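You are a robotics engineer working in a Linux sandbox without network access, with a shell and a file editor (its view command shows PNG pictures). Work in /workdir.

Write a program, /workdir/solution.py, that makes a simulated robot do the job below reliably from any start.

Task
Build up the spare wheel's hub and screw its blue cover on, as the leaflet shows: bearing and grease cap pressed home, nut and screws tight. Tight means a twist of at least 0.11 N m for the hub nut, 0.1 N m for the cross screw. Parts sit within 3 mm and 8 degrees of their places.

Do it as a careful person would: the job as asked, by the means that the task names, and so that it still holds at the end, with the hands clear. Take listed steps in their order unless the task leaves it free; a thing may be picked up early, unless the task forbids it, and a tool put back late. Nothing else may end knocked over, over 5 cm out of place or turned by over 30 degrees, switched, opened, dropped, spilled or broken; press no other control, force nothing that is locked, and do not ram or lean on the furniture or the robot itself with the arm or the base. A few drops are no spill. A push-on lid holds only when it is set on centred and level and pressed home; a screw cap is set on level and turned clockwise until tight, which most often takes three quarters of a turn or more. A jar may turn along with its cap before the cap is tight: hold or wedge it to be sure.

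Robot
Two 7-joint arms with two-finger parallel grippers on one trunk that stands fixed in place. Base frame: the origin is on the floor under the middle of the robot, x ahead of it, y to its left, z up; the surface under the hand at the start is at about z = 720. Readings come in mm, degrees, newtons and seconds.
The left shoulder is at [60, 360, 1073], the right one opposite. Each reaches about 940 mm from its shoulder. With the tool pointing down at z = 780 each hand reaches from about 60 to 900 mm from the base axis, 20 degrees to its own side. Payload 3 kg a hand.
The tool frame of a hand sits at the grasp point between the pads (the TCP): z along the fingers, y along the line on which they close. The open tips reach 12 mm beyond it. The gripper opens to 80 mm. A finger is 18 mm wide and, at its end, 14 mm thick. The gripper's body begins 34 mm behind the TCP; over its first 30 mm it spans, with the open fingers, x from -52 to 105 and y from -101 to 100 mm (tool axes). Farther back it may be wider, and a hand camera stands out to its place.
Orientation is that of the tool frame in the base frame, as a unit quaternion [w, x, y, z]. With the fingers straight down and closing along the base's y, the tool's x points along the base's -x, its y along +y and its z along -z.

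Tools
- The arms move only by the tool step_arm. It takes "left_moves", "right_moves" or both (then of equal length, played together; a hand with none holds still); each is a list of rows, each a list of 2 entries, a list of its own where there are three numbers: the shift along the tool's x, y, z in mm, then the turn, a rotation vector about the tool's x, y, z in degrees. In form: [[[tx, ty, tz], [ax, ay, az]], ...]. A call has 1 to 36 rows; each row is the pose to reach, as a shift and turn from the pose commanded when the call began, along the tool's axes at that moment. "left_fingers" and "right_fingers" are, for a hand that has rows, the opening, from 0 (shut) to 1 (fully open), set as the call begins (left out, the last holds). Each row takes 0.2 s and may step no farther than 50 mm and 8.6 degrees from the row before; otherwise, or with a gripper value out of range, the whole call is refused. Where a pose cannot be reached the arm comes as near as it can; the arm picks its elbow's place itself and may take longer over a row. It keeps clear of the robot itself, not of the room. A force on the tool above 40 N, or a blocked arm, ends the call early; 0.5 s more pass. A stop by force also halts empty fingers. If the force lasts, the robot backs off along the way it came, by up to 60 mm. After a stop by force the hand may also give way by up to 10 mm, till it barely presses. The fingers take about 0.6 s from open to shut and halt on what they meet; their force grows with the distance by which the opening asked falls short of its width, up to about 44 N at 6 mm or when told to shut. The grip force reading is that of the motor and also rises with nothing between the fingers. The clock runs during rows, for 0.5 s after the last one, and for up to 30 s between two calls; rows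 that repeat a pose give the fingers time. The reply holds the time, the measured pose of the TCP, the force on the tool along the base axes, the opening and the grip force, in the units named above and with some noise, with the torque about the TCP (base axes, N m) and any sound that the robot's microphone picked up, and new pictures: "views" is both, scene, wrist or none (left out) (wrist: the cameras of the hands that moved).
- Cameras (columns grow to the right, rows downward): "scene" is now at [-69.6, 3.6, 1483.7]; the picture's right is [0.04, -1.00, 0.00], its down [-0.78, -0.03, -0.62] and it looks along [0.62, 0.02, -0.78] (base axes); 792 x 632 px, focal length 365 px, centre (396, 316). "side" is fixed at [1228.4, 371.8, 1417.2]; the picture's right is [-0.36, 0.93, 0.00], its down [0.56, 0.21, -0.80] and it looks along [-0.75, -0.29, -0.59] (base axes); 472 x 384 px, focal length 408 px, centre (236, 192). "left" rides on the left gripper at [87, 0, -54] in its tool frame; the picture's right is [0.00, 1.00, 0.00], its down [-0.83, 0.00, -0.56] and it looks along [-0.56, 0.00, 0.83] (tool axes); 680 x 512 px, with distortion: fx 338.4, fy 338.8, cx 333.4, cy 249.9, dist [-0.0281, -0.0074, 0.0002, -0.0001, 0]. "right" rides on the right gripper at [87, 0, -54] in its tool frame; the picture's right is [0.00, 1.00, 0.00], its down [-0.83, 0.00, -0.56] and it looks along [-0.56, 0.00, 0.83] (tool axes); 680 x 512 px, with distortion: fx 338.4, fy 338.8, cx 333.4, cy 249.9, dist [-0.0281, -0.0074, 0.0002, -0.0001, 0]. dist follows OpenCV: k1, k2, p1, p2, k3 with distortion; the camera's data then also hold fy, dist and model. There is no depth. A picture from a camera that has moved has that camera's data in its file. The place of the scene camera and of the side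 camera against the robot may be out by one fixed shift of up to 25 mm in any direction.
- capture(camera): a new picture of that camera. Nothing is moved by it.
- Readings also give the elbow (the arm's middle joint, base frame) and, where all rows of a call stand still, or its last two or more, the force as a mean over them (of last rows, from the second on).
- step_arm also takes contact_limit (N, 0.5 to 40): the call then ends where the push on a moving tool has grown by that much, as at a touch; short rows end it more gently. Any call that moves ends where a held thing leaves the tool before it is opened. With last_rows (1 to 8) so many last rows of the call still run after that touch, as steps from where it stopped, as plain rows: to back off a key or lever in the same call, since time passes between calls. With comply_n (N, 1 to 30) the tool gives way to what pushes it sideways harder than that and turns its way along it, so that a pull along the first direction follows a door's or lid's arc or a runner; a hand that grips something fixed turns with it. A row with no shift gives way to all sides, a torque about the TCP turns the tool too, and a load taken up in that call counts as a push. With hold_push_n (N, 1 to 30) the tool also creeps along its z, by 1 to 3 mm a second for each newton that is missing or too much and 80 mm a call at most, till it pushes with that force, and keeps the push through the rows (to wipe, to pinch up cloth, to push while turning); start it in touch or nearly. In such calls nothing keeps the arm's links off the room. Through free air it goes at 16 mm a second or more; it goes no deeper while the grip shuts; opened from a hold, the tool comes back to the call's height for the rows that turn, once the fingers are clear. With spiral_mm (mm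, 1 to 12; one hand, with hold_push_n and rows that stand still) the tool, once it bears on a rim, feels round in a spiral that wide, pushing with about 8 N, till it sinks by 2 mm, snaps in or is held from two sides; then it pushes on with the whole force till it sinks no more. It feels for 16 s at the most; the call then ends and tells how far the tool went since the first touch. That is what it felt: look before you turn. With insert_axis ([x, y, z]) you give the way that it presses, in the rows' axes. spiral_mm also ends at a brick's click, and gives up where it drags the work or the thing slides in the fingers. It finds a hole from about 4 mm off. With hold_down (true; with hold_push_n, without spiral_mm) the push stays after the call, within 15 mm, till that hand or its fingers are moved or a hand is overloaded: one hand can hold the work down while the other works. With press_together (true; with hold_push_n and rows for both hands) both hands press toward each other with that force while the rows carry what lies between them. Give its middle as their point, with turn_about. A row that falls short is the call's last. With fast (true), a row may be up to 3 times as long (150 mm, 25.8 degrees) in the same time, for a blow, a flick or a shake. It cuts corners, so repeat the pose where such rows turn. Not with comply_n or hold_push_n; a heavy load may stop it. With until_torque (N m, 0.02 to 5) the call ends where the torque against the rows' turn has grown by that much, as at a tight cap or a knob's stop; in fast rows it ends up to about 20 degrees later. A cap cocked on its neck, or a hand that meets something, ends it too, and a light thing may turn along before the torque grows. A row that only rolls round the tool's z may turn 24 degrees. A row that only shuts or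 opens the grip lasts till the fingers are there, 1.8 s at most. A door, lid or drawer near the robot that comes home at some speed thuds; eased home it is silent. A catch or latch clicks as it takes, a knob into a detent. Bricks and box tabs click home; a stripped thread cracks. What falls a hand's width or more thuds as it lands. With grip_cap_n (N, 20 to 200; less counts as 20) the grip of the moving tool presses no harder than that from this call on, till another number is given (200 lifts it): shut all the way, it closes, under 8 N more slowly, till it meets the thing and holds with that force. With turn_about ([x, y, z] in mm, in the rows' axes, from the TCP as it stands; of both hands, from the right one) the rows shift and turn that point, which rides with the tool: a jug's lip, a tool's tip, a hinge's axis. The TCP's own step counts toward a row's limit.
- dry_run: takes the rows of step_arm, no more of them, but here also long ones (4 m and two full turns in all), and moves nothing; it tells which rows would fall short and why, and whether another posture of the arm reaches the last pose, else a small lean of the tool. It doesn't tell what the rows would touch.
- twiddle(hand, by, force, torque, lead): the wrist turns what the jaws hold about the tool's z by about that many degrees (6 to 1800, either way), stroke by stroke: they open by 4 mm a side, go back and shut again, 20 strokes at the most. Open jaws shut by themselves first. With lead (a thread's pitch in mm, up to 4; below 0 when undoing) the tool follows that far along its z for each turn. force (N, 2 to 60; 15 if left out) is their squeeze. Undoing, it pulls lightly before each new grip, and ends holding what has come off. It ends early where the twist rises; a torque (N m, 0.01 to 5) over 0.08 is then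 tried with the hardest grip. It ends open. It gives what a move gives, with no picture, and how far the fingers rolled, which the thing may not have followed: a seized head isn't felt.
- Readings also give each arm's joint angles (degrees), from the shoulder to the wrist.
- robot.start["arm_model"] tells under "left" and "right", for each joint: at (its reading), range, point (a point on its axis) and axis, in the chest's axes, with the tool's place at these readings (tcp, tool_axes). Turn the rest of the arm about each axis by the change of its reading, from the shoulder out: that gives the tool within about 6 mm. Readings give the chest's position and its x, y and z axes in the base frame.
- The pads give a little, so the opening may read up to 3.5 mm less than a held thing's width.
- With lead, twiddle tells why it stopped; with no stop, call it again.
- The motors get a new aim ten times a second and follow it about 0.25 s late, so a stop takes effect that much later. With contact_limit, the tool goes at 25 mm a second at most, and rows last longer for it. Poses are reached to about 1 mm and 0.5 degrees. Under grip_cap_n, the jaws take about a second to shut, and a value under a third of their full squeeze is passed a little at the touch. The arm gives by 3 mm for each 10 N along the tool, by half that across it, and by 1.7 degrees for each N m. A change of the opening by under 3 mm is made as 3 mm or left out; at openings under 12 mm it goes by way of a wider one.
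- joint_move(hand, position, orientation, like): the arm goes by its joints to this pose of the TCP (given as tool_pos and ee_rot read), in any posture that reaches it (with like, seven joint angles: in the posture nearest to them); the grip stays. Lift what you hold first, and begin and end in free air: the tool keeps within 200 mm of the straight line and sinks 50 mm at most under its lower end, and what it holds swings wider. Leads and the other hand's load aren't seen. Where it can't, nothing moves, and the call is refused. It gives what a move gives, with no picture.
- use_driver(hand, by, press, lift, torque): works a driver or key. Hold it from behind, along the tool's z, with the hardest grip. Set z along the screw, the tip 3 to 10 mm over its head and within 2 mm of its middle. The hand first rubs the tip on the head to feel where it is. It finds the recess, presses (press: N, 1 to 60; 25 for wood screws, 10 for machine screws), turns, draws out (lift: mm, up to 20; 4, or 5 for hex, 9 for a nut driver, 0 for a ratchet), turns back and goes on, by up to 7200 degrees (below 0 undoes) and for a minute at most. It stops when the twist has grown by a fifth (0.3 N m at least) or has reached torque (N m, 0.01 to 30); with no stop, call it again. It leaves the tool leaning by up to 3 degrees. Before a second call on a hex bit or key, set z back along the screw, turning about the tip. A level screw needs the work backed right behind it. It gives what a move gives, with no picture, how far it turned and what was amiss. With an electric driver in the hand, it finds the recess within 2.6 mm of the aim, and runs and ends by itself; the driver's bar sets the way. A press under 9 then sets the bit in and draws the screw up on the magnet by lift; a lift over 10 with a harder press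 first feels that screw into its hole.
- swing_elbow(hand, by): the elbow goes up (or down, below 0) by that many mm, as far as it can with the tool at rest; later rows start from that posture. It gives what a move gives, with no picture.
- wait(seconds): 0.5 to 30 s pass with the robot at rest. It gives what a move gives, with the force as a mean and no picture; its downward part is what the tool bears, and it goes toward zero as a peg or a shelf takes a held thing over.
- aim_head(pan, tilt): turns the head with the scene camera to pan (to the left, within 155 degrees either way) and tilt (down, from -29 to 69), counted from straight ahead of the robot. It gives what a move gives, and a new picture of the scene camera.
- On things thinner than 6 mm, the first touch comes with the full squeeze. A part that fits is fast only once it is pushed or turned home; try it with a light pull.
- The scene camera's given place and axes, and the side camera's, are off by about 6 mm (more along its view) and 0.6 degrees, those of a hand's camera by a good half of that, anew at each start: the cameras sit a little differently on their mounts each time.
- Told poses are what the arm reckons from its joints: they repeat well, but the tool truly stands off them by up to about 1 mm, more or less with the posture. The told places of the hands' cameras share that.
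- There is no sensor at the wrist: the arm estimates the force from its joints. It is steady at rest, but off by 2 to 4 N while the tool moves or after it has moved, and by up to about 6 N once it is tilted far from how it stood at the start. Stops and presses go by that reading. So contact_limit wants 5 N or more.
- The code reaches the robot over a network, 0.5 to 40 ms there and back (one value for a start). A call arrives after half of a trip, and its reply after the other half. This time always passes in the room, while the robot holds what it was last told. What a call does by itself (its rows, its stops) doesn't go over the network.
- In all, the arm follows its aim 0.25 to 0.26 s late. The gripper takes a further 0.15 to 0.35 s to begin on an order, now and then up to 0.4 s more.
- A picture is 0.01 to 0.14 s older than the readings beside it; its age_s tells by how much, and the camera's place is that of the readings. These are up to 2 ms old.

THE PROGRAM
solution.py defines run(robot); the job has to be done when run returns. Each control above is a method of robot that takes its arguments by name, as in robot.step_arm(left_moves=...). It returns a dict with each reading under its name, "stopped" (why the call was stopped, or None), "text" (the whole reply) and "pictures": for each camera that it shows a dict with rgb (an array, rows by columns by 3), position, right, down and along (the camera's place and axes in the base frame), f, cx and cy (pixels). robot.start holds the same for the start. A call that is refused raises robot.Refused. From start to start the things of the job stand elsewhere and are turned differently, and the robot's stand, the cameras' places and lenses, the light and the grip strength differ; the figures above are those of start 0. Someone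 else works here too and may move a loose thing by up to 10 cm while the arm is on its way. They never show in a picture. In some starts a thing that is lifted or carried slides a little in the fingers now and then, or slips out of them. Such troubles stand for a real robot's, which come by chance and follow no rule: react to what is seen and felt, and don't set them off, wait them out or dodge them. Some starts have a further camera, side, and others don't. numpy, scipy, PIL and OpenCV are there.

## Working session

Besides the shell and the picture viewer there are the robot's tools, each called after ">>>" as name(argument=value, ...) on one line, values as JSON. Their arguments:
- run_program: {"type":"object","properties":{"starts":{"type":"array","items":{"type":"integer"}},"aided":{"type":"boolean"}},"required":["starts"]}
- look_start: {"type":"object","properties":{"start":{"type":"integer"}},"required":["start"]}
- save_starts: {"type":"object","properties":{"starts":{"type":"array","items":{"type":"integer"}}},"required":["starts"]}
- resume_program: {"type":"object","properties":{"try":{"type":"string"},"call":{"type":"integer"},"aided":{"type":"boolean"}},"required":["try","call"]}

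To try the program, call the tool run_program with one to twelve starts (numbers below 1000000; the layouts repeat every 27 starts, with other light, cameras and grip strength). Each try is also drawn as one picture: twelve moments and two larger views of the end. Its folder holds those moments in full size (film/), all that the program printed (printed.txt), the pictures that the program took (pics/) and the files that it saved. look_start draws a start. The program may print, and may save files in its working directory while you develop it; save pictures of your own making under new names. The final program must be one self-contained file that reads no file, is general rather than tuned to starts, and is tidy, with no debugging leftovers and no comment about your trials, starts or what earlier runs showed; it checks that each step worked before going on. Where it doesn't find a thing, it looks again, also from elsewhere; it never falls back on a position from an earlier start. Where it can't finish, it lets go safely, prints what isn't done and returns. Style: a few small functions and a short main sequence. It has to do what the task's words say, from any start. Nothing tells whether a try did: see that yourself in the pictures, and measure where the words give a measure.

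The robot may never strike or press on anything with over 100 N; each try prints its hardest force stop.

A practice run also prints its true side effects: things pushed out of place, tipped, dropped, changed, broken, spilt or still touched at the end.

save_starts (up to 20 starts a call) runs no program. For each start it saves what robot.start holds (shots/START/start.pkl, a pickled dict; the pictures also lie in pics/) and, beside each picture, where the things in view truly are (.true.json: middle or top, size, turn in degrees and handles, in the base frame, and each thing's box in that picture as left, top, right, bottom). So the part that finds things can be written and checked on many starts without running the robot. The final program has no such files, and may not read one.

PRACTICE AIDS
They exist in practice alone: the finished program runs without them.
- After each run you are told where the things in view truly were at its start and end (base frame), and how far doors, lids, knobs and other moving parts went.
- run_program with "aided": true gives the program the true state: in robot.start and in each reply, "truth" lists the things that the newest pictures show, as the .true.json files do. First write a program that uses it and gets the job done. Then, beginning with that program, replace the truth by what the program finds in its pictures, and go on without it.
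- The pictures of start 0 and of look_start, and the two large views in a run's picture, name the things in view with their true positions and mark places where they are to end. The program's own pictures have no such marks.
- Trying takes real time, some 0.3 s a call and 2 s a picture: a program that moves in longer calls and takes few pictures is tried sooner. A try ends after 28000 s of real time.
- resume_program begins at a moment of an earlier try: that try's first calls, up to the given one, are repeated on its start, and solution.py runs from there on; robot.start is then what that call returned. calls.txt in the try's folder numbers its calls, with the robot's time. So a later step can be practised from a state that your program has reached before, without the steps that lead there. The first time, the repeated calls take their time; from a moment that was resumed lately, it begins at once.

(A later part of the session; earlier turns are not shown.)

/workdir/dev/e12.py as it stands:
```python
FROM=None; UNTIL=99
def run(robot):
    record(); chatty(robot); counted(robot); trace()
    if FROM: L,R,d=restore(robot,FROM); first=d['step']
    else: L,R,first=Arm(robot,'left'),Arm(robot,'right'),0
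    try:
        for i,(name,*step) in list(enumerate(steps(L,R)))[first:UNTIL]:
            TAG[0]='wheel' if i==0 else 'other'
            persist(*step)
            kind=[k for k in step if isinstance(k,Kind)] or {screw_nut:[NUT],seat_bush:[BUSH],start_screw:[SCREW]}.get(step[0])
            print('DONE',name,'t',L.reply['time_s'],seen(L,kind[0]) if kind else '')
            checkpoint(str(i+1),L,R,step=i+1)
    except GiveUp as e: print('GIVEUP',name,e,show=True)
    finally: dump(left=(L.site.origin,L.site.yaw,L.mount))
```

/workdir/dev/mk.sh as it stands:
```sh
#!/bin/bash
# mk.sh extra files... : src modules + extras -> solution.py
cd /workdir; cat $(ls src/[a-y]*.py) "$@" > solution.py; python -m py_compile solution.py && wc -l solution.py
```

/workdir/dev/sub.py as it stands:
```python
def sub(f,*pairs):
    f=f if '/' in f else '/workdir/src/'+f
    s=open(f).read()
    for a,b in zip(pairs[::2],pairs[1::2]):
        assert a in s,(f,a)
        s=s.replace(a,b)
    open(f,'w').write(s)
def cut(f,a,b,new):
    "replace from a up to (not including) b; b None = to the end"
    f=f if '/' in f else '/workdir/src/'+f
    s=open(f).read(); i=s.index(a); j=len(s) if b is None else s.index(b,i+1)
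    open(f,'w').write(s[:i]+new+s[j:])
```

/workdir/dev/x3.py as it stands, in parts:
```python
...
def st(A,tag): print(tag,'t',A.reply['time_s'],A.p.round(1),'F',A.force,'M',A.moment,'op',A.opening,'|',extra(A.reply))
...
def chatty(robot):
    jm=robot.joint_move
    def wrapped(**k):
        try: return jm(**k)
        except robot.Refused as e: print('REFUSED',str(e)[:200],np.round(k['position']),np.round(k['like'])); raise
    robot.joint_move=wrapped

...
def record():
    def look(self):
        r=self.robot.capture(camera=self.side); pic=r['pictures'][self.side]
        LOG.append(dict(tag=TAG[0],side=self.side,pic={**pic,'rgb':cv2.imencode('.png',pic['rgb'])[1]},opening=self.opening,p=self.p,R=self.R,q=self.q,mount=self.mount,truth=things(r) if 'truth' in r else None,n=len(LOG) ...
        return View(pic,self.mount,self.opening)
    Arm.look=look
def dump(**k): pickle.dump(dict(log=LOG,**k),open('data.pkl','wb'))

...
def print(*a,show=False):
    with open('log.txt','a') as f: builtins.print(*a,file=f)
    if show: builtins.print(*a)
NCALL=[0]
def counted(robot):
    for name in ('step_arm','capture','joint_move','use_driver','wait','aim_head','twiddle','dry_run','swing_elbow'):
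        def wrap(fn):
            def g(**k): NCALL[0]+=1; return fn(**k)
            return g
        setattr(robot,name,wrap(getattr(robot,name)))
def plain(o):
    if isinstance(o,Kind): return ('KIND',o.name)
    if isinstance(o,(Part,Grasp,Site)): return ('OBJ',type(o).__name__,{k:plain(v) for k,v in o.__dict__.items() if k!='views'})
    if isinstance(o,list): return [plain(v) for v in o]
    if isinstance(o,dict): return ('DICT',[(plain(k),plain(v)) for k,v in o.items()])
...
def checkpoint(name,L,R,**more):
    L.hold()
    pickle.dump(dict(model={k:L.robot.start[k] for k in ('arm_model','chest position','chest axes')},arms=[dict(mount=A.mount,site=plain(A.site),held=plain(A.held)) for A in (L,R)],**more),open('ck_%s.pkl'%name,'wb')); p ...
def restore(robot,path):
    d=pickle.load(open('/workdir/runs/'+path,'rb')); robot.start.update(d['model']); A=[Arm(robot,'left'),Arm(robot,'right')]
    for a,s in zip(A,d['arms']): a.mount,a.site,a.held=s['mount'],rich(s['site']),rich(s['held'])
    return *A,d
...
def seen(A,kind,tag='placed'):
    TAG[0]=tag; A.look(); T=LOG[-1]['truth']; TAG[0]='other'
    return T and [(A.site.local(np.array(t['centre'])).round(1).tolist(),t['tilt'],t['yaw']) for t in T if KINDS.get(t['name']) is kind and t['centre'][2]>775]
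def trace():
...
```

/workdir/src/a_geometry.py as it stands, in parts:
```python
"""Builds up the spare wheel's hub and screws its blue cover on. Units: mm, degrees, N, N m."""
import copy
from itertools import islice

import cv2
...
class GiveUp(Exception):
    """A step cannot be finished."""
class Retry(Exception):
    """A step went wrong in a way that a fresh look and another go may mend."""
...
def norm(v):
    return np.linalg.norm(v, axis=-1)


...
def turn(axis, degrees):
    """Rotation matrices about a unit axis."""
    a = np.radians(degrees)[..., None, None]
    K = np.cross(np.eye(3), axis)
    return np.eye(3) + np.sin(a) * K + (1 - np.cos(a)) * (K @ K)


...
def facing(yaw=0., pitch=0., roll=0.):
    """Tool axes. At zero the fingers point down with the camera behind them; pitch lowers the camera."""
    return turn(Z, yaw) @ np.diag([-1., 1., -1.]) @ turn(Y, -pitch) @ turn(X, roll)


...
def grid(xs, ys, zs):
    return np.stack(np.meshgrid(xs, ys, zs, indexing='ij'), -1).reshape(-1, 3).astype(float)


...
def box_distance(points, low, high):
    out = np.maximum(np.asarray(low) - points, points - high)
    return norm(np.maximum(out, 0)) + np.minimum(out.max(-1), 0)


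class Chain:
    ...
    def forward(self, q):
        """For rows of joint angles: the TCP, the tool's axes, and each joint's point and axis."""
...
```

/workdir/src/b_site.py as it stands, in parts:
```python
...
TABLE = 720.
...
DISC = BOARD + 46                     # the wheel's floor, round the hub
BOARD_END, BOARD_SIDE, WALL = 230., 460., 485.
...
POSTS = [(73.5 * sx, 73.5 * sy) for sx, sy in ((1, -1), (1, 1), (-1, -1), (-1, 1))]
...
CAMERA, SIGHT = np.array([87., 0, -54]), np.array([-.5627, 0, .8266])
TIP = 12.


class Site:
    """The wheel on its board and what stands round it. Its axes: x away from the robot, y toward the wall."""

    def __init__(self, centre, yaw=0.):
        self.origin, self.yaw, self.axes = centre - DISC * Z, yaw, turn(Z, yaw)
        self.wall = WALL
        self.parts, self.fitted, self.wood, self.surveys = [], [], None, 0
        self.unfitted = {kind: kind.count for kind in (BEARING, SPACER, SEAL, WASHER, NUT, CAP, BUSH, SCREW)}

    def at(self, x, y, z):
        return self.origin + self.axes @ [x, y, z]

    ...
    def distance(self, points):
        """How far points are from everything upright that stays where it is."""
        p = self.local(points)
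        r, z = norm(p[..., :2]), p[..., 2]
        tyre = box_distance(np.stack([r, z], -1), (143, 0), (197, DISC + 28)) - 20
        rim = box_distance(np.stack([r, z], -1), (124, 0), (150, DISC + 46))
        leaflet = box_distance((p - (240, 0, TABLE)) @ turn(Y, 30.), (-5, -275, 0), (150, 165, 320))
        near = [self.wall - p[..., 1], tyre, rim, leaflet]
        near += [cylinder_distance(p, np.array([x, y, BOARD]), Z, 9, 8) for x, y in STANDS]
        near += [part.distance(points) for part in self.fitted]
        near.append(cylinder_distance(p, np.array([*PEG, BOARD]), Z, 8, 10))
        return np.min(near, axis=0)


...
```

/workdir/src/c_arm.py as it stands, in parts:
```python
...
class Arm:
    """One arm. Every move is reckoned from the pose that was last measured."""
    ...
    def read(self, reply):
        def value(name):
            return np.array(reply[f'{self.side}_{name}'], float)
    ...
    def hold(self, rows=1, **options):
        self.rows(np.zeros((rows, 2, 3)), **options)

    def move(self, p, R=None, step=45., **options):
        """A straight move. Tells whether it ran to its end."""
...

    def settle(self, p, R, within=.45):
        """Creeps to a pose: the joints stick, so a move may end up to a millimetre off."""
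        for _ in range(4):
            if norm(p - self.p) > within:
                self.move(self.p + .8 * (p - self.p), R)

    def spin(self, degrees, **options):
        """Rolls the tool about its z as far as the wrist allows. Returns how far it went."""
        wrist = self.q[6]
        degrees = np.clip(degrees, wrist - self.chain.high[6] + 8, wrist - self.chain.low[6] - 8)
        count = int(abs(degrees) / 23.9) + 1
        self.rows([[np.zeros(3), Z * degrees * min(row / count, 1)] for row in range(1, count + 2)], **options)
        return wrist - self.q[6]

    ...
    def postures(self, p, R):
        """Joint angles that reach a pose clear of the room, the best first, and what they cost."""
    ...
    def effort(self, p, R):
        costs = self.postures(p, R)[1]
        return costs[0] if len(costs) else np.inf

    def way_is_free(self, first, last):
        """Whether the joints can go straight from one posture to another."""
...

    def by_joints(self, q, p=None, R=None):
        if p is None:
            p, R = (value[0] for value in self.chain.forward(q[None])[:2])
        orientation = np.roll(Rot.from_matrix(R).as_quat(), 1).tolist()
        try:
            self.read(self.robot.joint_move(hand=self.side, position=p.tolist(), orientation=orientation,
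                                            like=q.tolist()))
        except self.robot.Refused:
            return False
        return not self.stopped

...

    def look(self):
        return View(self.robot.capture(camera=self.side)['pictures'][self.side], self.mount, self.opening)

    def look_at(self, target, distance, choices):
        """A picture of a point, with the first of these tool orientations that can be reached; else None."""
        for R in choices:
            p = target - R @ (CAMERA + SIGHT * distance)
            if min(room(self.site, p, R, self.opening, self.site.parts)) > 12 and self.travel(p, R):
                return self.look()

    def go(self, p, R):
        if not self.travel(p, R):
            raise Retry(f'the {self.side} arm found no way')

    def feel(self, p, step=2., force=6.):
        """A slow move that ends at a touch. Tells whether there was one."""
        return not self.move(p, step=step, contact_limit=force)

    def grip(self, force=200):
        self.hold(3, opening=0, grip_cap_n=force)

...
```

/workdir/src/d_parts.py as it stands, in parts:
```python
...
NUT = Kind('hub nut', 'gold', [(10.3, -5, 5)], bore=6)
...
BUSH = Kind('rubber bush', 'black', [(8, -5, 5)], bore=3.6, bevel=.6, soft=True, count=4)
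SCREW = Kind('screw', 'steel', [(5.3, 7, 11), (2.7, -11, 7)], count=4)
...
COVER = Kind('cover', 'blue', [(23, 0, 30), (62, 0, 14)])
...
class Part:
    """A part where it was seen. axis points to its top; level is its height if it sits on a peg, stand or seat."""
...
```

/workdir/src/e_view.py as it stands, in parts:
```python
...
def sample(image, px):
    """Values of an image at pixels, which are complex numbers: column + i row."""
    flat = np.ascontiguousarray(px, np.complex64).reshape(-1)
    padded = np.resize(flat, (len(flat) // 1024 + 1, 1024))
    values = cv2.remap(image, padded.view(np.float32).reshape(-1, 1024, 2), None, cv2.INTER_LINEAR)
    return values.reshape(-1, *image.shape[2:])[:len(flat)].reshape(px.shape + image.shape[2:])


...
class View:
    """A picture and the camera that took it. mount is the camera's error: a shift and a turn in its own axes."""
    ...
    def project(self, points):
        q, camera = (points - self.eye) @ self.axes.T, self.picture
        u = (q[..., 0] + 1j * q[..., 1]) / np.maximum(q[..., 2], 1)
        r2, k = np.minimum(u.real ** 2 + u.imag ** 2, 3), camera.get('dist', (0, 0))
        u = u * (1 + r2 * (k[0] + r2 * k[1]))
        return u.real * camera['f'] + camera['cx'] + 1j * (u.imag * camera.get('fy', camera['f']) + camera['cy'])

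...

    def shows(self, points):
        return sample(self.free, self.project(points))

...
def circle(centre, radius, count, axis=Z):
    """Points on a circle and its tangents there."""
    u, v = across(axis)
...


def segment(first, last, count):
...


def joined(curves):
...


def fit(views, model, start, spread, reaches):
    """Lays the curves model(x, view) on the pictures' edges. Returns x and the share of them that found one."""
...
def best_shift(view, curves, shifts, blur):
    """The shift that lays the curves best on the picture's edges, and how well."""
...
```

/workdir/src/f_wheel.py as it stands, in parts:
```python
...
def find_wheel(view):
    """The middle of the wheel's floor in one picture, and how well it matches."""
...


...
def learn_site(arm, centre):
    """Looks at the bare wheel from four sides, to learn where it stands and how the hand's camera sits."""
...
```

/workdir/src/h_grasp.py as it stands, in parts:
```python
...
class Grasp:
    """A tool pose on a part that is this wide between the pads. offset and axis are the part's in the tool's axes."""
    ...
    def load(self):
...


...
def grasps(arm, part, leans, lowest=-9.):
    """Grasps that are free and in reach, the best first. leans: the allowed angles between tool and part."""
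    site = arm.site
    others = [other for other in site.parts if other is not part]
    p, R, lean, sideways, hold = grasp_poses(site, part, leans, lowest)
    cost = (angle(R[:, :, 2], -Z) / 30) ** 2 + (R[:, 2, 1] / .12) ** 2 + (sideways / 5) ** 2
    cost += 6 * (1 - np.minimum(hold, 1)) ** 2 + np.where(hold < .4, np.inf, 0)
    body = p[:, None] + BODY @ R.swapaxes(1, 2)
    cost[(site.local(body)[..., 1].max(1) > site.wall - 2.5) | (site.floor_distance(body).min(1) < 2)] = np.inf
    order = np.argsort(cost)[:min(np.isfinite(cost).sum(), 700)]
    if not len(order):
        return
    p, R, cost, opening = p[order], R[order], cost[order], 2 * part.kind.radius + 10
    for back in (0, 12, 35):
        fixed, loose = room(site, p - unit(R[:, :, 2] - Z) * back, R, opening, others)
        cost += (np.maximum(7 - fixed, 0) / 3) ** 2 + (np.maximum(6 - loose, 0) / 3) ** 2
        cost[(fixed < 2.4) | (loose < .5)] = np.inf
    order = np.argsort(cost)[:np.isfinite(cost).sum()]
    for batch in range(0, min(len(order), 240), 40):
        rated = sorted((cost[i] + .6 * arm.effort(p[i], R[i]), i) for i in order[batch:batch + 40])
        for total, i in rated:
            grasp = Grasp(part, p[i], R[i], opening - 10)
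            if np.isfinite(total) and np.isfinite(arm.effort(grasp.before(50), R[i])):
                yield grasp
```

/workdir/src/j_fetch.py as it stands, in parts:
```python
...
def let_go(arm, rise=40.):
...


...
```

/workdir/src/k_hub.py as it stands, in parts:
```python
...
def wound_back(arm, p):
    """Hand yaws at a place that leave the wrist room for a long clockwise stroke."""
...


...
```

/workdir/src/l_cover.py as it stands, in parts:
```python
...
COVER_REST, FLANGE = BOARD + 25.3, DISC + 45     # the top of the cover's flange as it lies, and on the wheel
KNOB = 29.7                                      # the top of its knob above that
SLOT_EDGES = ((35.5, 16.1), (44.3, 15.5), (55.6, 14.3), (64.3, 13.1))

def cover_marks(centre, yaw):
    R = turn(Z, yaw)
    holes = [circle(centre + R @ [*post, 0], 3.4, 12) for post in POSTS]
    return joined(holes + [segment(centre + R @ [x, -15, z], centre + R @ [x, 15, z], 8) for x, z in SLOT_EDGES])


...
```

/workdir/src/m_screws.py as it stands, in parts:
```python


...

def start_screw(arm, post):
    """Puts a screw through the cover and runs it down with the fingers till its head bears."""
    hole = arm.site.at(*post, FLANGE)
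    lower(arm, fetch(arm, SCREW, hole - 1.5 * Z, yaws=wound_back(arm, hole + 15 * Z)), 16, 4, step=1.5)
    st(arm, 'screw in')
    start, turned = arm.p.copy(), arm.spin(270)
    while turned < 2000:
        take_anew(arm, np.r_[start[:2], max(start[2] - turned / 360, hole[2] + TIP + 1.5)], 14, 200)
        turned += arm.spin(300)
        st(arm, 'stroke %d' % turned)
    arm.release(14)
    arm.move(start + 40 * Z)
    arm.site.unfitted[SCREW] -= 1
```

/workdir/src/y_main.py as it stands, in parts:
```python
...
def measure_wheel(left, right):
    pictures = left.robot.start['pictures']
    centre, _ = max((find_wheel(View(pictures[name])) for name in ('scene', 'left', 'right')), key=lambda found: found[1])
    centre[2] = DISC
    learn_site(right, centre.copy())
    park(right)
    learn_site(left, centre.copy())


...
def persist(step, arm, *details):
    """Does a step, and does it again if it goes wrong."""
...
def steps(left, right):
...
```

View /workdir/v/a.png

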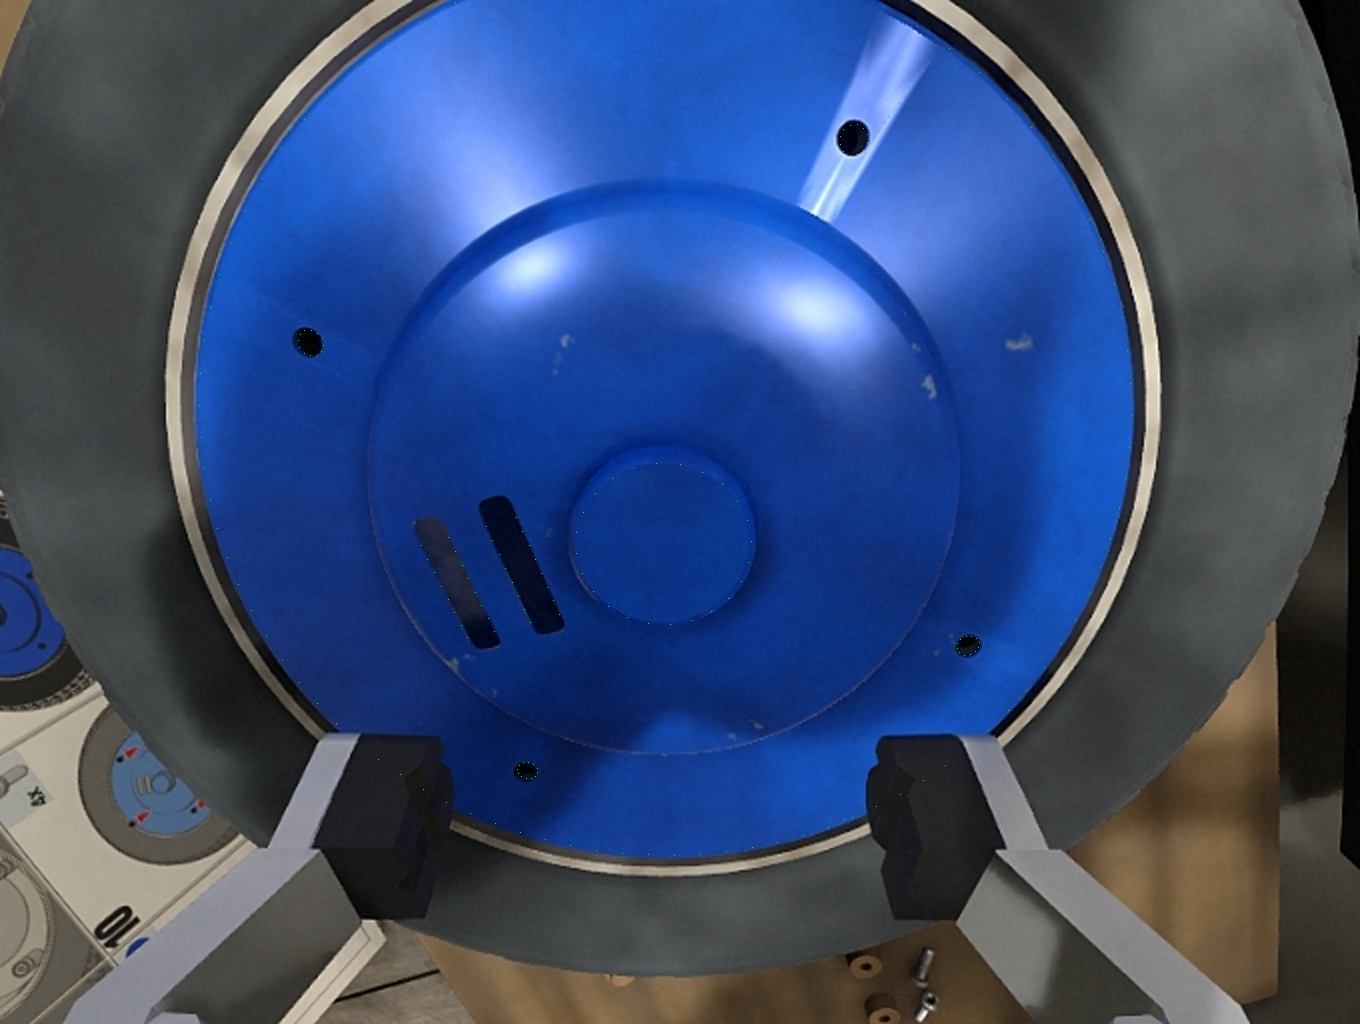

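```bash
cd /workdir; cat > /tmp/ed.py <<'E'
exec(open('/workdir/dev/sub.py').read())
sub('a_geometry.py','import copy\n','import copy\nfrom heapq import heappop, heappush\n')
sub('b_site.py',"""        self.wall = WALL
""","""        self.leaflet = (0., 0., 330.)                 # its middle's y, its yaw and its half width
""","""        leaflet = box_distance((p - (240, 0, TABLE)) @ turn(Y, 30.), (-5, -275, 0), (150, 165, 320))
        near = [self.wall - p[..., 1], tyre, rim, leaflet]
""","""        y, yaw, half = self.leaflet
        sheet = (p - leaflet_foot(y, yaw)) @ turn(Z, yaw) @ turn(Y, LEAFLET_LEAN)
        near = [WALL - p[..., 1], tyre, rim, box_distance(sheet, (-5, -half, 0), (150, half, 320))]
""","""class Site:""","""def leaflet_foot(y, yaw):
    \"\"\"The middle of the leaflet's lower edge, if it stands as near to the board as it can.\"\"\"
    return np.stack([BOARD_END + 10 + 215 * np.abs(np.sin(np.radians(yaw))), y, TABLE + 0 * y], -1)


class Site:""","TIP = 12.\n","TIP = 12.\nLEAFLET_LEAN = 31.\n")
sub('g_find.py','site.wall','WALL'); sub('h_grasp.py','site.wall','WALL')
open('/workdir/src/f_wheel.py','a').write('''

def find_leaflet(view):
    """The y and the yaw of the leaflet, seen from the wheel: it is lighter than what lies round it."""
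    behind, y, yaw = grid((0, 15, 30), np.arange(-170., 120, 4), np.arange(-14., 15, 2)).T
    feet = find_wheel(view)[0] - DISC * Z + leaflet_foot(y, yaw) + behind[:, None] * X
    axes = turn(Z, yaw) @ turn(Y, LEAFLET_LEAN)

    def light(grow):
        corners = np.array([(0, -215 - grow, 60), (0, -215 - grow, 309 + grow)])
        corners = np.r_[corners, corners[::-1] * [1, -1, 1]]
        rim = np.concatenate([np.linspace(a, b, 16) for a, b in zip(corners, corners[1:])])
        return sample(view.log.mean(2), view.project(feet[:, None] + rim @ axes.swapaxes(1, 2)))
    contrast = np.clip(light(-6) - light(6), -.2, .6).mean(1)
    best = contrast.argmax()
    return y[best], yaw[best], 225. if contrast[best] > .2 else 330.
''')
cut('c_arm.py','    def settle(','    def spin(','''    def miss(self, p, R, lever):
        """How far the tool is from a pose, with a wrong turn counted at this distance."""
        return norm(p - self.p) + lever * Rot.from_matrix(self.R.T @ R).magnitude()

    def settle(self, p, R, within=.45, lever=0.):
        """Creeps to a pose: the joints stick, so a move may end up to a millimetre off."""
        for _ in range(4):
            if self.miss(p, R, lever) > within:
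                self.move(self.p + .8 * (p - self.p), R)

''')
cut('c_arm.py','    def by_joints(','    def look(','''    def by_joints(self, q):
        """Tells whether the arm took up the posture."""
        p, R = (value[0] for value in self.chain.forward(q[None])[:2])
        orientation = np.roll(Rot.from_matrix(R).as_quat(), 1).tolist()
        try:
            self.read(self.robot.joint_move(hand=self.side, position=p.tolist(), orientation=orientation,
                                            like=q.tolist()))
        except self.robot.Refused:
            return False
        if self.stopped:
            raise Retry(f'the {self.side} arm was stopped on its way')
        return True

    def detours(self, goal):
        """Postures to pass through: the present one and the goal drawn back, and some high over the work."""
        for q in (self.q, goal):
            p, R = (value[0] for value in self.chain.forward(q[None])[:2])
            for rise, retreat in ((40, 0), (90, 40), (170, 130)):
                options = self.postures(p + rise * Z - retreat * Y, R)[0]
                yield from sorted(options, key=lambda option: norm(option - q))[:1]
        for y in (60, 260) if self.side == 'left' else (-260, -60):
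            for yaw in (-140, -70, 0, 70, 140):
                yield from self.postures(self.site.at(40, y, 1010), facing(yaw))[0][:1]

    def route(self, goals, barred):
        """The shortest free chain of postures to one of the goals, without the barred moves; None if there is none."""
        def free(first, last):
            return not any(norm(first - a) + norm(last - b) < 4 for a, b in barred) and self.way_is_free(first, last)
        if free(self.q, goals[0]):
            return goals[:1]
        nodes, heap, reached = [*goals, self.q, *self.detours(goals[0])], [(0, [len(goals)])], set()
        while heap:
            cost, path = heappop(heap)
            last = path[-1]
            if last in reached or len(path) > 1 and not free(nodes[path[-2]], nodes[last]):
                continue
            if last < len(goals):
                return [nodes[i] for i in path[1:]]
            reached.add(last)
            for i in set(range(len(nodes))) - reached:
                worse = 40 * i if i < len(goals) else 0
                heappush(heap, (cost + 40 + worse + np.abs(nodes[i] - nodes[last]).max(), path + [i]))

    def travel(self, p, R):
        """Goes through free air to a pose, in a good posture. Tells whether it got there."""
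        goals, barred = self.postures(p, R)[0][:16:5], []
        while len(goals) and len(barred) < 12:
            route = self.route(goals, barred)
            if route is None:
                break
            refused = next((q for q in route if not self.by_joints(q)), None)
            if refused is None:
                return True
            barred.append((self.q, refused))
        return False

''')
sub('e_view.py','''    def shows(''','''    def blueness(self):
        """The same view, with edges only where blue ends."""
        view = copy.copy(self)
        view.maps, view.log = {}, .6 * (self.log[..., 2:] - self.log[..., :1]).repeat(3, 2)
        return view

    def shows(''')
cut('l_cover.py','def cover_marks',None,'''def cover_rim(centre, view=None):
    return circle(centre - 1.65 * Z, 131.9, 90)


def cover_marks(x, view=None):
    """The holes, slots and knob. x: the middle of the flange's top, and the way that the slots point."""
    centre, R = x[:3], turn(Z, x[3])
    holes = [circle(centre + R @ [*post, -1.2], 3.4, 12) for post in POSTS]
    slots = [segment(centre + R @ [far, -15, z], centre + R @ [far, 15, z], 8) for far, z in SLOT_EDGES]
    return joined(holes + slots + [circle(centre + (KNOB - 1.2) * Z, 21.2, 24)])


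def find_cover(arm, centre, yaws):
    """Looks at the cover from three sides. Returns the middle of its flange and its yaw."""
    for attempt in range(3):
        views = []
        for distance, yaw, pitch in zip((290, 200, 200), yaws, (-30, -15, -10)):
            choices = [facing(yaw + 20 * attempt + change, tip) for tip in (pitch, 0) for change in (0, 25, -25)]
            view = arm.look_at(centre, distance + 30 * attempt, choices)
            if view and not views:
                shifts = grid(*[np.arange(-130, 131, 2)] * 2, (0,))
                centre = centre + best_shift(view.blueness(), cover_rim(centre), shifts, 1.5)[0]
            views += [view] if view else []
        if len(views) > 1:
            centre = fit([view.blueness() for view in views], cover_rim, centre, (3, 3, .5), (8, 5, 3))[0]
            yaw = max(np.arange(-180, 180.), key=lambda a: sum(
                best_shift(view, cover_marks(np.r_[centre, a]), np.zeros((1, 3)), 1.5)[1] for view in views))
            x, share = fit(views, cover_marks, np.r_[centre, yaw], (2, 2, 2, 2), (4, 3, 2, 2))
            print('  cover', x, share)
            if share > .42:
                return x[:3], x[3]
    raise GiveUp('the cover was not found')


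def carry_cover(arm, centre, yaw):
    """Takes the cover by its knob and lowers it onto the bushes."""
    start, end = centre + (KNOB + 2) * Z, arm.site.at(0, 0, FLANGE + KNOB + 2)
    change = (arm.site.yaw - yaw + 180) % 360 - 180
    hand = min(np.arange(-60, 121, 15), key=lambda a: arm.effort(start, facing(a)) + arm.effort(end, facing(a + change)))
    arm.go(start + 35 * Z, facing(hand))
    arm.move(start + 16 * Z, opening=70)
    arm.settle(start + 16 * Z, facing(hand))
    if arm.feel(start, step=4, force=8) and arm.p[2] > start[2] + 2:
        raise Retry('a finger met the cover')
    arm.settle(start, facing(hand), .3)
    arm.grip()
    if not 40 < arm.opening < 49:
        raise Retry('the fingers missed the knob')
    offset = (arm.p - start) * [1, 1, 0] - arm.R[:, 1] * ((arm.p - start) @ arm.R[:, 1])
    end, R = end + turn(Z, change) @ offset, turn(Z, change) @ arm.R
    arm.held = Grasp(Part(COVER, centre), arm.p, arm.R, 50)
    rise = 5 if norm(end - start) < 10 else 35
    arm.move(np.r_[start[:2], end[2] + rise], step=15)
    arm.move(end + rise * Z, R, step=25)
    arm.move(end + 3 * Z, R, step=10)
    arm.settle(end + 3 * Z, R, .5, lever=100)
    print('  cover over', arm.p - end, Rot.from_matrix(arm.R @ R.T).as_rotvec(degrees=True))
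    arm.feel(arm.p - 10 * Z, step=1.5, force=8)
    print('  cover down', arm.p - end, Rot.from_matrix(arm.R @ R.T).as_rotvec(degrees=True))
    let_go(arm)


def fit_cover(arm, other):
    site = arm.site
    park(other)
    centre, yaw = find_cover(arm, site.at(15, -365, COVER_REST), (0, 60, -30))
    for allowed in (.7, .8, 1., 1.2, 1.5):
        carry_cover(arm, centre, yaw)
        centre, yaw = find_cover(arm, site.at(0, 0, FLANGE), (0, 70, 140))
        holes = [centre + turn(Z, yaw) @ [*post, 0] - site.at(*post, FLANGE) for post in POSTS]
        if norm(np.array(holes)[:, :2]).max() < allowed:
            for hand in (arm, other):
                hand.site.fitted = [Part(COVER, hand.site.at(0, 0, FLANGE))]
            return park(arm)
    raise GiveUp('the cover does not line up with the posts')


def park(arm):
    arm.go(arm.site.at(-40, 345 if arm.side == 'left' else -480, 1080), facing())
''')
sub('y_main.py',"""    learn_site(left, centre.copy())
""","""    leaflet = find_leaflet(View(left.robot.capture(camera='scene')['pictures']['scene']))
    learn_site(left, centre.copy())
    left.site.leaflet = right.site.leaflet = leaflet
    print('  leaflet', leaflet)
""")
sub('/workdir/dev/x3.py',"""            def g(**k): NCALL[0]+=1; return fn(**k)
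""","""            def g(**k):
                r=fn(**k); NCALL[0]+=1; s=str(r.get('stopped'))
                if s!='None' and not ('contact' in s or 'touch' in s) :
                    side=k.get('hand') or ('left' if 'left_moves' in k else 'right')
                    import traceback; print('STOP call',NCALL[0],s[:80],side,r[side+'_tool_pos'],r[side+'_force'],r[side+'_joint angles'],'>'.join(f.name for f in traceback.extract_stack()[-8:-1]))
                return r
""")
sub('/workdir/dev/e12.py',"FROM=None","FROM='039_start7/ck_11.pkl'")
E
python /tmp/ed.py; dev/mk.sh dev/x3.py dev/e12.py; wc -l runs/039_start7/calls.txt; sed -n 340,352p runs/039_start7/calls.txt; grep -c REFUSED runs/039_start7/log.txt;  awk '/CHECKPOINT 11/{exit} /REFUSED/{n++} END{print n}' runs/039_start7/log.txt
```

```text
1561 solution.py
392 runs/039_start7/calls.txt
340 515.8 s step_arm
341 516.5 s step_arm
342 517.3 s step_arm
343 518.0 s step_arm
344 520.5 s step_arm
345 521.9 s step_arm
346 523.0 s step_arm
347 523.0 s capture
348 523.8 s step_arm
349 526.2 s joint_move
350 528.2 s joint_move
351 528.2 s capture
352 530.2 s joint_move
72
```

```bash
cd /workdir; awk '{print $3,$4,$5}' runs/039_start7/calls.txt | sort | uniq -c; grep -n 'CHECKPOINT\|REFUSED' runs/039_start7/log.txt | awk -F: '{print substr($2,1,13)}' | uniq -c; tail -12 runs/039_start7/calls.txt
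```

```text
     50 s capture 
     82 s joint_move 
    260 s step_arm 
      1 CHECKPOINT 1 
      1 CHECKPOINT 2 
      1 CHECKPOINT 3 
      1 CHECKPOINT 4 
      1 CHECKPOINT 5 
      1 CHECKPOINT 6 
      1 CHECKPOINT 7 
      1 CHECKPOINT 8 
      1 CHECKPOINT 9 
      1 CHECKPOINT 10
      1 CHECKPOINT 11
     72 REFUSED it fo
381 571.9 s joint_move
382 571.9 s capture
383 575.4 s joint_move
384 575.4 s capture
385 578.3 s joint_move
386 578.3 s capture
387 583.0 s joint_move
388 583.0 s capture
389 586.2 s joint_move
390 586.2 s capture
391 589.1 s joint_move
392 589.1 s capture
```

>>> resume_program(try="039_start7", call=348, aided=true)

```text
start 7: the program ran to its end; ended at 1922 s after 1041 calls; force stops 0; side effects: none; picture: runs/040_start7/film.png
truly, at the start (base frame, mm): spacer middle [601.0, 540.0, 737.0], turned -175.0 degrees; dust seal middle [652.0, 560.0, 735.0], turned -30.0 degrees; axle washer middle [562.0, 495.0, 743.0], turned -90.0 degrees; rubber bush middle [491.0, 645.0, 737.0], turned 145.0 degrees; rubber bush middle [460.0, 591.0, 737.0], turned -167.0 degrees; rubber bush middle [487.0, 536.0, 737.0], turned -90.0 degrees; rubber bush middle [605.0, 492.0, 737.0], turned -37.0 degrees; blue cover middle [452.0, -150.0, 772.0], turned -90.0 degrees; ball bearing middle [666.0, 471.0, 737.0], turned 89.0 degrees; hub nut middle [562.0, 555.0, 737.0], turned -90.0 degrees; grease cap middle [589.0, 654.0, 751.0], turned 146.0 degrees; cross screw middle [394.0, 619.0, 736.0], turned 20.0 degrees; cross screw middle [394.0, 589.0, 736.0], turned -82.0 degrees; cross screw middle [432.0, 536.0, 743.0], turned -90.0 degrees; cross screw middle [432.0, 489.0, 743.0], turned -90.0 degrees; spare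 wheel middle [437.0, 215.0, 779.0], turned -90.0 degrees
truly, at the end (base frame, mm): spacer middle [437.0, 215.0, 798.0], turned -176.0 degrees; dust seal middle [438.0, 214.0, 797.0], turned -32.0 degrees; axle washer middle [437.0, 214.0, 805.0], turned -95.0 degrees; rubber bush middle [511.0, 142.0, 816.0], turned -177.0 degrees; rubber bush middle [364.0, 288.0, 816.0], turned 111.0 degrees; rubber bush middle [510.0, 289.0, 816.0], turned -4.0 degrees; rubber bush middle [364.0, 141.0, 816.0], turned -90.0 degrees; blue cover middle [438.0, 215.0, 837.0], turned -90.0 degrees; ball bearing middle [437.0, 215.0, 788.0], turned 94.0 degrees; hub nut middle [437.0, 215.0, 811.0], turned 14.0 degrees; grease cap middle [437.0, 215.0, 803.0], turned -113.0 degrees; cross screw middle [394.0, 620.0, 736.0], turned 76.0 degrees; cross screw middle [395.0, 589.0, 736.0], turned -27.0 degrees; cross screw middle [431.0, 537.0, 743.0], turned -88.0 degrees; cross screw middle [432.0, 488.0, 743.0], turned 157.0 degrees; cross screwdriver middle [337.0, 540.0, 747.0], turned 90.0 degrees
GIVEUP put screw 1 in it went wrong too often
```

```bash
cd /workdir; grep -v 'CHECKP' runs/040_start7/log.txt | head -60 | cut -c1-260
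```

```text
  cover [ 451.5  -150.11  756.75   -0.03] 0.5745341614906833
  cover over [ 0.42 -0.11  2.9 ] [ 0.22 -0.06  0.09]
STOP call 27 stopped in row 6 (right hand): the force on the tool changed by as much as was a right [436.9, 215.6, 854.1] [-1.0, 0.2, -3.1] [50.0, 39.6, 7.9, 94.0, -7.0, 46.7, 90.9] run>persist>fit_cover>carry_cover>feel>move>rows
  cover down [ 0.22  0.19 -0.7 ] [ 0.11 -0.03 -0.02]
  cover [437.19 215.17 822.21   0.49] 0.4937888198757764
  cover over [ 0.68 -0.26  2.7 ] [-0.11 -0.03 -0.  ]
STOP call 47 stopped in row 5 (right hand): the force on the tool changed by as much as was a right [437.7, 215.0, 854.3] [-0.5, 0.0, -2.9] [56.7, 39.4, 0.0, 94.1, 0.1, 46.5, 27.0] run>persist>fit_cover>carry_cover>feel>move>rows
  cover down [ 0.78 -0.16 -0.5 ] [-0.  0. -0.]
  cover [437.31 215.1  822.17  -0.23] 0.5
DONE fit the cover t 527.0 
  again screw t 602.0 1.02->1.02 tilt 0->0 err [ 0.64 -0.07  0.15] [0.75 0.52 0.15] 0
  again screw t 624.7 1.00->1.00 tilt 0->0 err [ 0.43 -0.5   0.15] [ 0.03 -0.6   0.15] 0
  again screw t 650.9 1.00->1.00 tilt 0->0 err [-0.56 -0.38  0.15] [0.25 0.28 0.15] 9
STOP call 107 stopped in row 7 (left hand): the force on the tool changed by as much as was as left [432.8, 489.8, 769.6] [-1.3, 0.7, 0.6] [-24.3, 18.5, 5.2, 150.4, 22.3, 18.0, -146.0] start_screw>fetch>set_down>lower>feel>move>rows
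STOP call 108 stopped in row 3 (left hand): it sank and bears again, or is held from two sides left [432.5, 490.0, 759.2] [-0.5, 1.1, 0.2] [-25.8, 20.5, 6.6, 149.9, 22.5, 16.4, -145.4] persist>start_screw>fetch>set_down>lower>hold>rows
  again screw t 691.3 1.00->1.00 tilt 0->0 err [-0.59  0.62  0.15] [-0.73  0.4   0.15] 0
  again screw t 714.5 1.00->1.00 tilt 0->0 err [-0.56 -0.38  0.15] [0.31 0.2  0.15] 11
STOP call 145 stopped in row 7 (left hand): the force on the tool changed by as much as was as left [432.4, 489.8, 769.2] [0.2, 1.3, 1.0] [-22.8, 18.5, 4.0, 150.6, 21.6, 17.4, -144.6] start_screw>fetch>set_down>lower>feel>move>rows
STOP call 146 stopped in row 3 (left hand): it sank and bears again, or is held from two sides left [433.5, 490.1, 759.4] [-0.5, 2.5, 1.4] [-24.1, 20.4, 5.4, 150.3, 22.8, 15.1, -146.0] persist>start_screw>fetch>set_down>lower>hold>rows
  again screw t 743.8 1.00->1.00 tilt 0->0 err [-0.59 -0.38  0.15] [-0.9  -0.45  0.15] 0
the screw could not be brought upright: trying again
  again screw t 775.7 1.00->1.00 tilt 0->0 err [ 1.44 -0.38  0.15] [1.46 0.21 0.15] 0
  again screw t 802.7 1.00->1.00 tilt 0->0 err [-0.59 -1.38  0.15] [-0.75 -1.32  0.15] 0
STOP call 210 stopped in row 15 (left hand): the force on the tool changed by as much as was a left [433.5, 536.2, 759.5] [0.3, 1.0, 0.6] [-24.0, 22.3, -1.1, 144.8, 3.1, 23.1, 2.0] start_screw>fetch>set_down>lower>feel>move>rows
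  again screw t 827.0 1.00->1.00 tilt 0->0 err [0.44 0.62 0.15] [0.52 1.06 0.15] 0
  again screw t 851.4 1.00->1.00 tilt 0->0 err [-0.59 -0.38  0.15] [-0.69 -0.38  0.15] 0
  again screw t 879.8 1.00->1.00 tilt 0->0 err [ 0.44 -0.38  0.15] [0.53 0.12 0.15] 0
  again screw t 908.9 1.00->1.00 tilt 0->0 err [ 0.41 -0.38  0.15] [-0.12 -0.46  0.15] 0
the screw could not be brought upright: trying again
  again screw t 934.4 1.00->1.00 tilt 0->0 err [0.44 0.62 0.15] [0.63 0.98 0.15] 0
  again screw t 963.0 1.00->1.00 tilt 0->0 err [ 0.41 -0.38  0.15] [-0.11 -0.52  0.15] 0
  again screw t 990.0 1.00->1.00 tilt 0->0 err [0.44 0.62 0.15] [0.6  1.   0.15] 0
  again screw t 1015.8 1.00->1.00 tilt 0->0 err [ 0.41 -0.38  0.15] [ 0.03 -0.42  0.15] 0
  again screw t 1042.4 1.00->1.00 tilt 0->0 err [ 1.44 -1.38  0.15] [ 1.05 -0.3   0.15] 11
STOP call 401 stopped in row 8 (left hand): the force on the tool changed by as much as was as left [433.5, 489.8, 769.7] [-1.1, 1.1, 2.1] [-24.6, 18.6, 5.4, 150.2, 21.2, 18.3, -145.4] start_screw>fetch>set_down>lower>feel>move>rows
STOP call 402 stopped in row 3 (left hand): it sank and bears again, or is held from two sides left [431.2, 491.0, 759.6] [-0.6, 1.3, 1.6] [-25.4, 20.4, 6.1, 150.1, 21.8, 16.3, -146.2] persist>start_screw>fetch>set_down>lower>hold>rows
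  again screw t 1072.5 1.00->1.00 tilt 0->0 err [ 0.41 -1.38  0.15] [-0.08 -1.34  0.15] 0
the screw could not be brought upright: trying again
  again screw t 1096.4 1.00->1.00 tilt 0->0 err [ 1.44 -0.38  0.15] [0.98 0.6  0.15] 10
STOP call 439 stopped in row 8 (left hand): the force on the tool changed by as much as was as left [432.5, 489.9, 768.9] [-0.6, 2.6, 2.1] [-24.0, 18.6, 4.8, 150.4, 21.3, 18.0, -145.2] start_screw>fetch>set_down>lower>feel>move>rows
STOP call 440 stopped in row 3 (left hand): it sank and bears again, or is held from two sides left [431.2, 489.9, 760.1] [1.9, 0.5, 0.9] [-25.9, 20.3, 6.8, 150.4, 22.8, 15.6, -147.0] persist>start_screw>fetch>set_down>lower>hold>rows
  again screw t 1128.1 1.00->1.00 tilt 0->0 err [-0.59 -0.38  0.15] [-0.86 -0.42  0.15] 0
  again screw t 1155.1 1.00->1.00 tilt 0->0 err [ 0.44 -0.38  0.15] [0.61 0.29 0.15] 0
  again screw t 1181.0 1.00->1.00 tilt 0->0 err [-0.59 -0.38  0.15] [-0.74 -0.46  0.15] 0
  again screw t 1211.3 1.00->1.00 tilt 0->0 err [-0.56 -0.38  0.15] [-0.14  0.12  0.15] 0
  again screw t 1234.6 1.00->1.00 tilt 0->0 err [ 0.41 -0.38  0.15] [ 0.14 -0.47  0.15] 0
the screw could not be brought upright: trying again
  again screw t 1262.3 1.00->1.00 tilt 0->0 err [-0.56  0.62  0.15] [-0.22  1.18  0.15] 0
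STOP call 559 stopped in row 16 (left hand): the force on the tool changed by as much as was a left [433.3, 490.3, 758.7] [-0.6, 1.6, 1.7] [-23.2, 20.6, 4.5, 149.9, 22.5, 16.0, -146.1] start_screw>fetch>set_down>lower>feel>move>rows
  again screw t 1290.3 1.00->1.00 tilt 0->0 err [ 0.41 -0.38  0.15] [ 0.12 -0.42  0.15] 0
  again screw t 1317.3 1.00->1.00 tilt 0->0 err [0.44 0.62 0.15] [0.57 0.96 0.15] 0
STOP call 596 stopped in row 16 (left hand): the force on the tool changed by as much as was a left [432.5, 490.6, 759.5] [-0.1, 2.7, 2.6] [-22.4, 20.4, 3.8, 149.8, 25.4, 16.8, -148.8] start_screw>fetch>set_down>lower>feel>move>rows
  again screw t 1341.8 1.00->1.00 tilt 0->0 err [-0.59 -0.38  0.15] [-0.86 -0.7   0.15] 0
  again screw t 1370.6 1.00->1.00 tilt 0->0 err [0.44 0.62 0.15] [0.66 1.   0.15] 0
  again screw t 1399.3 1.00->1.00 tilt 0->0 err [-0.59 -0.38  0.15] [-0.83 -0.4   0.15] 0
the screw could not be brought upright: trying again
  again screw t 1430.3 1.00->1.00 tilt 0->0 err [1.44 0.62 0.15] [1.39 1.12 0.15] 0
  again screw t 1456.2 1.00->1.00 tilt 0->0 err [ 0.41 -1.38  0.15] [-0.03 -1.23  0.15] 0
  again screw t 1485.8 1.00->1.00 tilt 0->0 err [0.44 0.62 0.15] [0.54 1.02 0.15] 0
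  again screw t 1511.2 1.00->1.00 tilt 0->0 err [ 0.41 -0.38  0.15] [ 0.01 -0.44  0.15] 0
```

```bash
cd /workdir; grep CHECKP runs/040_start7/log.txt; sed -n '1p;347,350p' runs/040_start7/calls.txt; wc -l runs/040_start7/calls.txt; cat > /tmp/ed.py <<'E'
exec(open('/workdir/dev/sub.py').read())
sub('b_site.py',"""        rim = box_distance(np.stack([r, z], -1), (124, 0), (150, DISC + 46))
""","""        rim = np.minimum(*(box_distance(np.stack([r, z], -1), (inner, 0), (150, DISC + top))
                           for inner, top in ((124, 38), (133, 46))))
""")
sub('m_screws.py',", yaws=wound_back(arm, hole + 15 * Z)","")
sub('m_screws.py',"""        st(arm, 'stroke %d' % turned)
""","""        st(arm, 'stroke %d' % turned); print(seen(arm, SCREW))
""")
sub('/workdir/dev/x3.py',"if s!='None' and not ('contact' in s or 'touch' in s) :","if NCALL[0]>LIMIT[0]: raise GiveUp('too many calls')\n                if s!='None' and not ('as much as was' in s or 'it sank' in s) :","NCALL=[0]","NCALL=[0]; LIMIT=[2500]",
"    L.hold()\n    pickle.dump(dict(","    L.hold()\n    pickle.dump(dict(call=NCALL[0],",
"robot.start.update(d['model']);","robot.start.update(d['model']); NCALL[0]=d.get('call',0);")
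open('/workdir/dev/e12.py','w').write('''FROM='040_start7/ck_12.pkl'; UNTIL=99; BUDGET=400; STRICT=True
def run(robot):
    record(); chatty(robot); counted(robot); trace()
    if FROM: L,R,d=restore(robot,FROM); first=d['step']
    else: L,R,first=Arm(robot,'left'),Arm(robot,'right'),0
    LIMIT[0]=NCALL[0]+BUDGET
    try:
        for i,(name,*step) in list(enumerate(steps(L,R)))[first:UNTIL]:
            TAG[0]='wheel' if i==0 else 'other'
            step[0](*step[1:]) if STRICT else persist(*step)
            kind=[k for k in step if isinstance(k,Kind)] or {screw_nut:[NUT],seat_bush:[BUSH],start_screw:[SCREW]}.get(step[0])
            print('DONE',name,'t',L.reply['time_s'],seen(L,kind[0]) if kind else '')
            checkpoint(str(i+1),L,R,step=i+1)
    except (GiveUp,Retry) as e: print('GIVEUP',name,e,show=True)
    finally: dump(left=(L.site.origin,L.site.yaw,L.mount))
''')
E
python /tmp/ed.py
```

```text
CHECKPOINT 12 call 57
1 2.6 s joint_move
347 523.0 s capture
348 523.8 s step_arm
349 527.0 s joint_move
350 529.0 s joint_move
1389 runs/040_start7/calls.txt
```

```bash
cd /workdir; sed -n '404,406p' runs/040_start7/calls.txt; python -c "
import pickle;p='runs/040_start7/ck_12.pkl';d=pickle.load(open(p,'rb'));d['call']=405;pickle.dump(d,open(p,'wb'))"; dev/mk.sh dev/x3.py dev/e12.py
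```

```text
404 596.1 s joint_move
405 596.9 s step_arm
406 602.0 s joint_move
1564 solution.py
```

>>> resume_program(try="040_start7", call=405, aided=true)

```text
start 7: the program ran to its end; ended at 846 s after 157 calls; force stops 1, the hardest at 40 N; side effects: none; picture: runs/041_start7/film.png
truly, at the start (base frame, mm): spacer middle [601.0, 540.0, 737.0], turned -175.0 degrees; dust seal middle [652.0, 560.0, 735.0], turned -30.0 degrees; axle washer middle [562.0, 495.0, 743.0], turned -90.0 degrees; rubber bush middle [491.0, 645.0, 737.0], turned 145.0 degrees; rubber bush middle [460.0, 591.0, 737.0], turned -167.0 degrees; rubber bush middle [487.0, 536.0, 737.0], turned -90.0 degrees; rubber bush middle [605.0, 492.0, 737.0], turned -37.0 degrees; blue cover middle [452.0, -150.0, 772.0], turned -90.0 degrees; ball bearing middle [666.0, 471.0, 737.0], turned 89.0 degrees; hub nut middle [562.0, 555.0, 737.0], turned -90.0 degrees; grease cap middle [589.0, 654.0, 751.0], turned 146.0 degrees; cross screw middle [394.0, 619.0, 736.0], turned 20.0 degrees; cross screw middle [394.0, 589.0, 736.0], turned -82.0 degrees; cross screw middle [432.0, 536.0, 743.0], turned -90.0 degrees; cross screw middle [432.0, 489.0, 743.0], turned -90.0 degrees; spare wheel middle [437.0, 215.0, 779.0], turned -90.0 degrees
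truly, at the end (base frame, mm): rubber bush middle [510.0, 143.0, 816.0], turned -177.0 degrees; rubber bush middle [509.0, 289.0, 816.0], turned -6.0 degrees; blue cover middle [435.0, 215.0, 837.0], turned -90.0 degrees; grease cap middle [436.0, 216.0, 803.0], turned -113.0 degrees; cross screw middle [394.0, 620.0, 736.0], turned 76.0 degrees; cross screw middle [395.0, 589.0, 736.0], turned -27.0 degrees; cross screw middle [509.0, 290.0, 816.0], turned 16.0 degrees; cross screw middle [510.0, 143.0, 817.0], turned -20.0 degrees; spare wheel middle [436.0, 216.0, 779.0], turned -90.0 degrees; wheel board middle [432.0, 195.0, 738.0], turned -90.0 degrees; leaflet middle [809.0, 249.0, 853.0], turned -92.0 degrees; cross screwdriver middle [337.0, 540.0, 747.0], turned 90.0 degrees; old engine middle [586.0, -606.0, 852.0], turned -90.0 degrees
GIVEUP put screw 3 in the screw is out of reach
```

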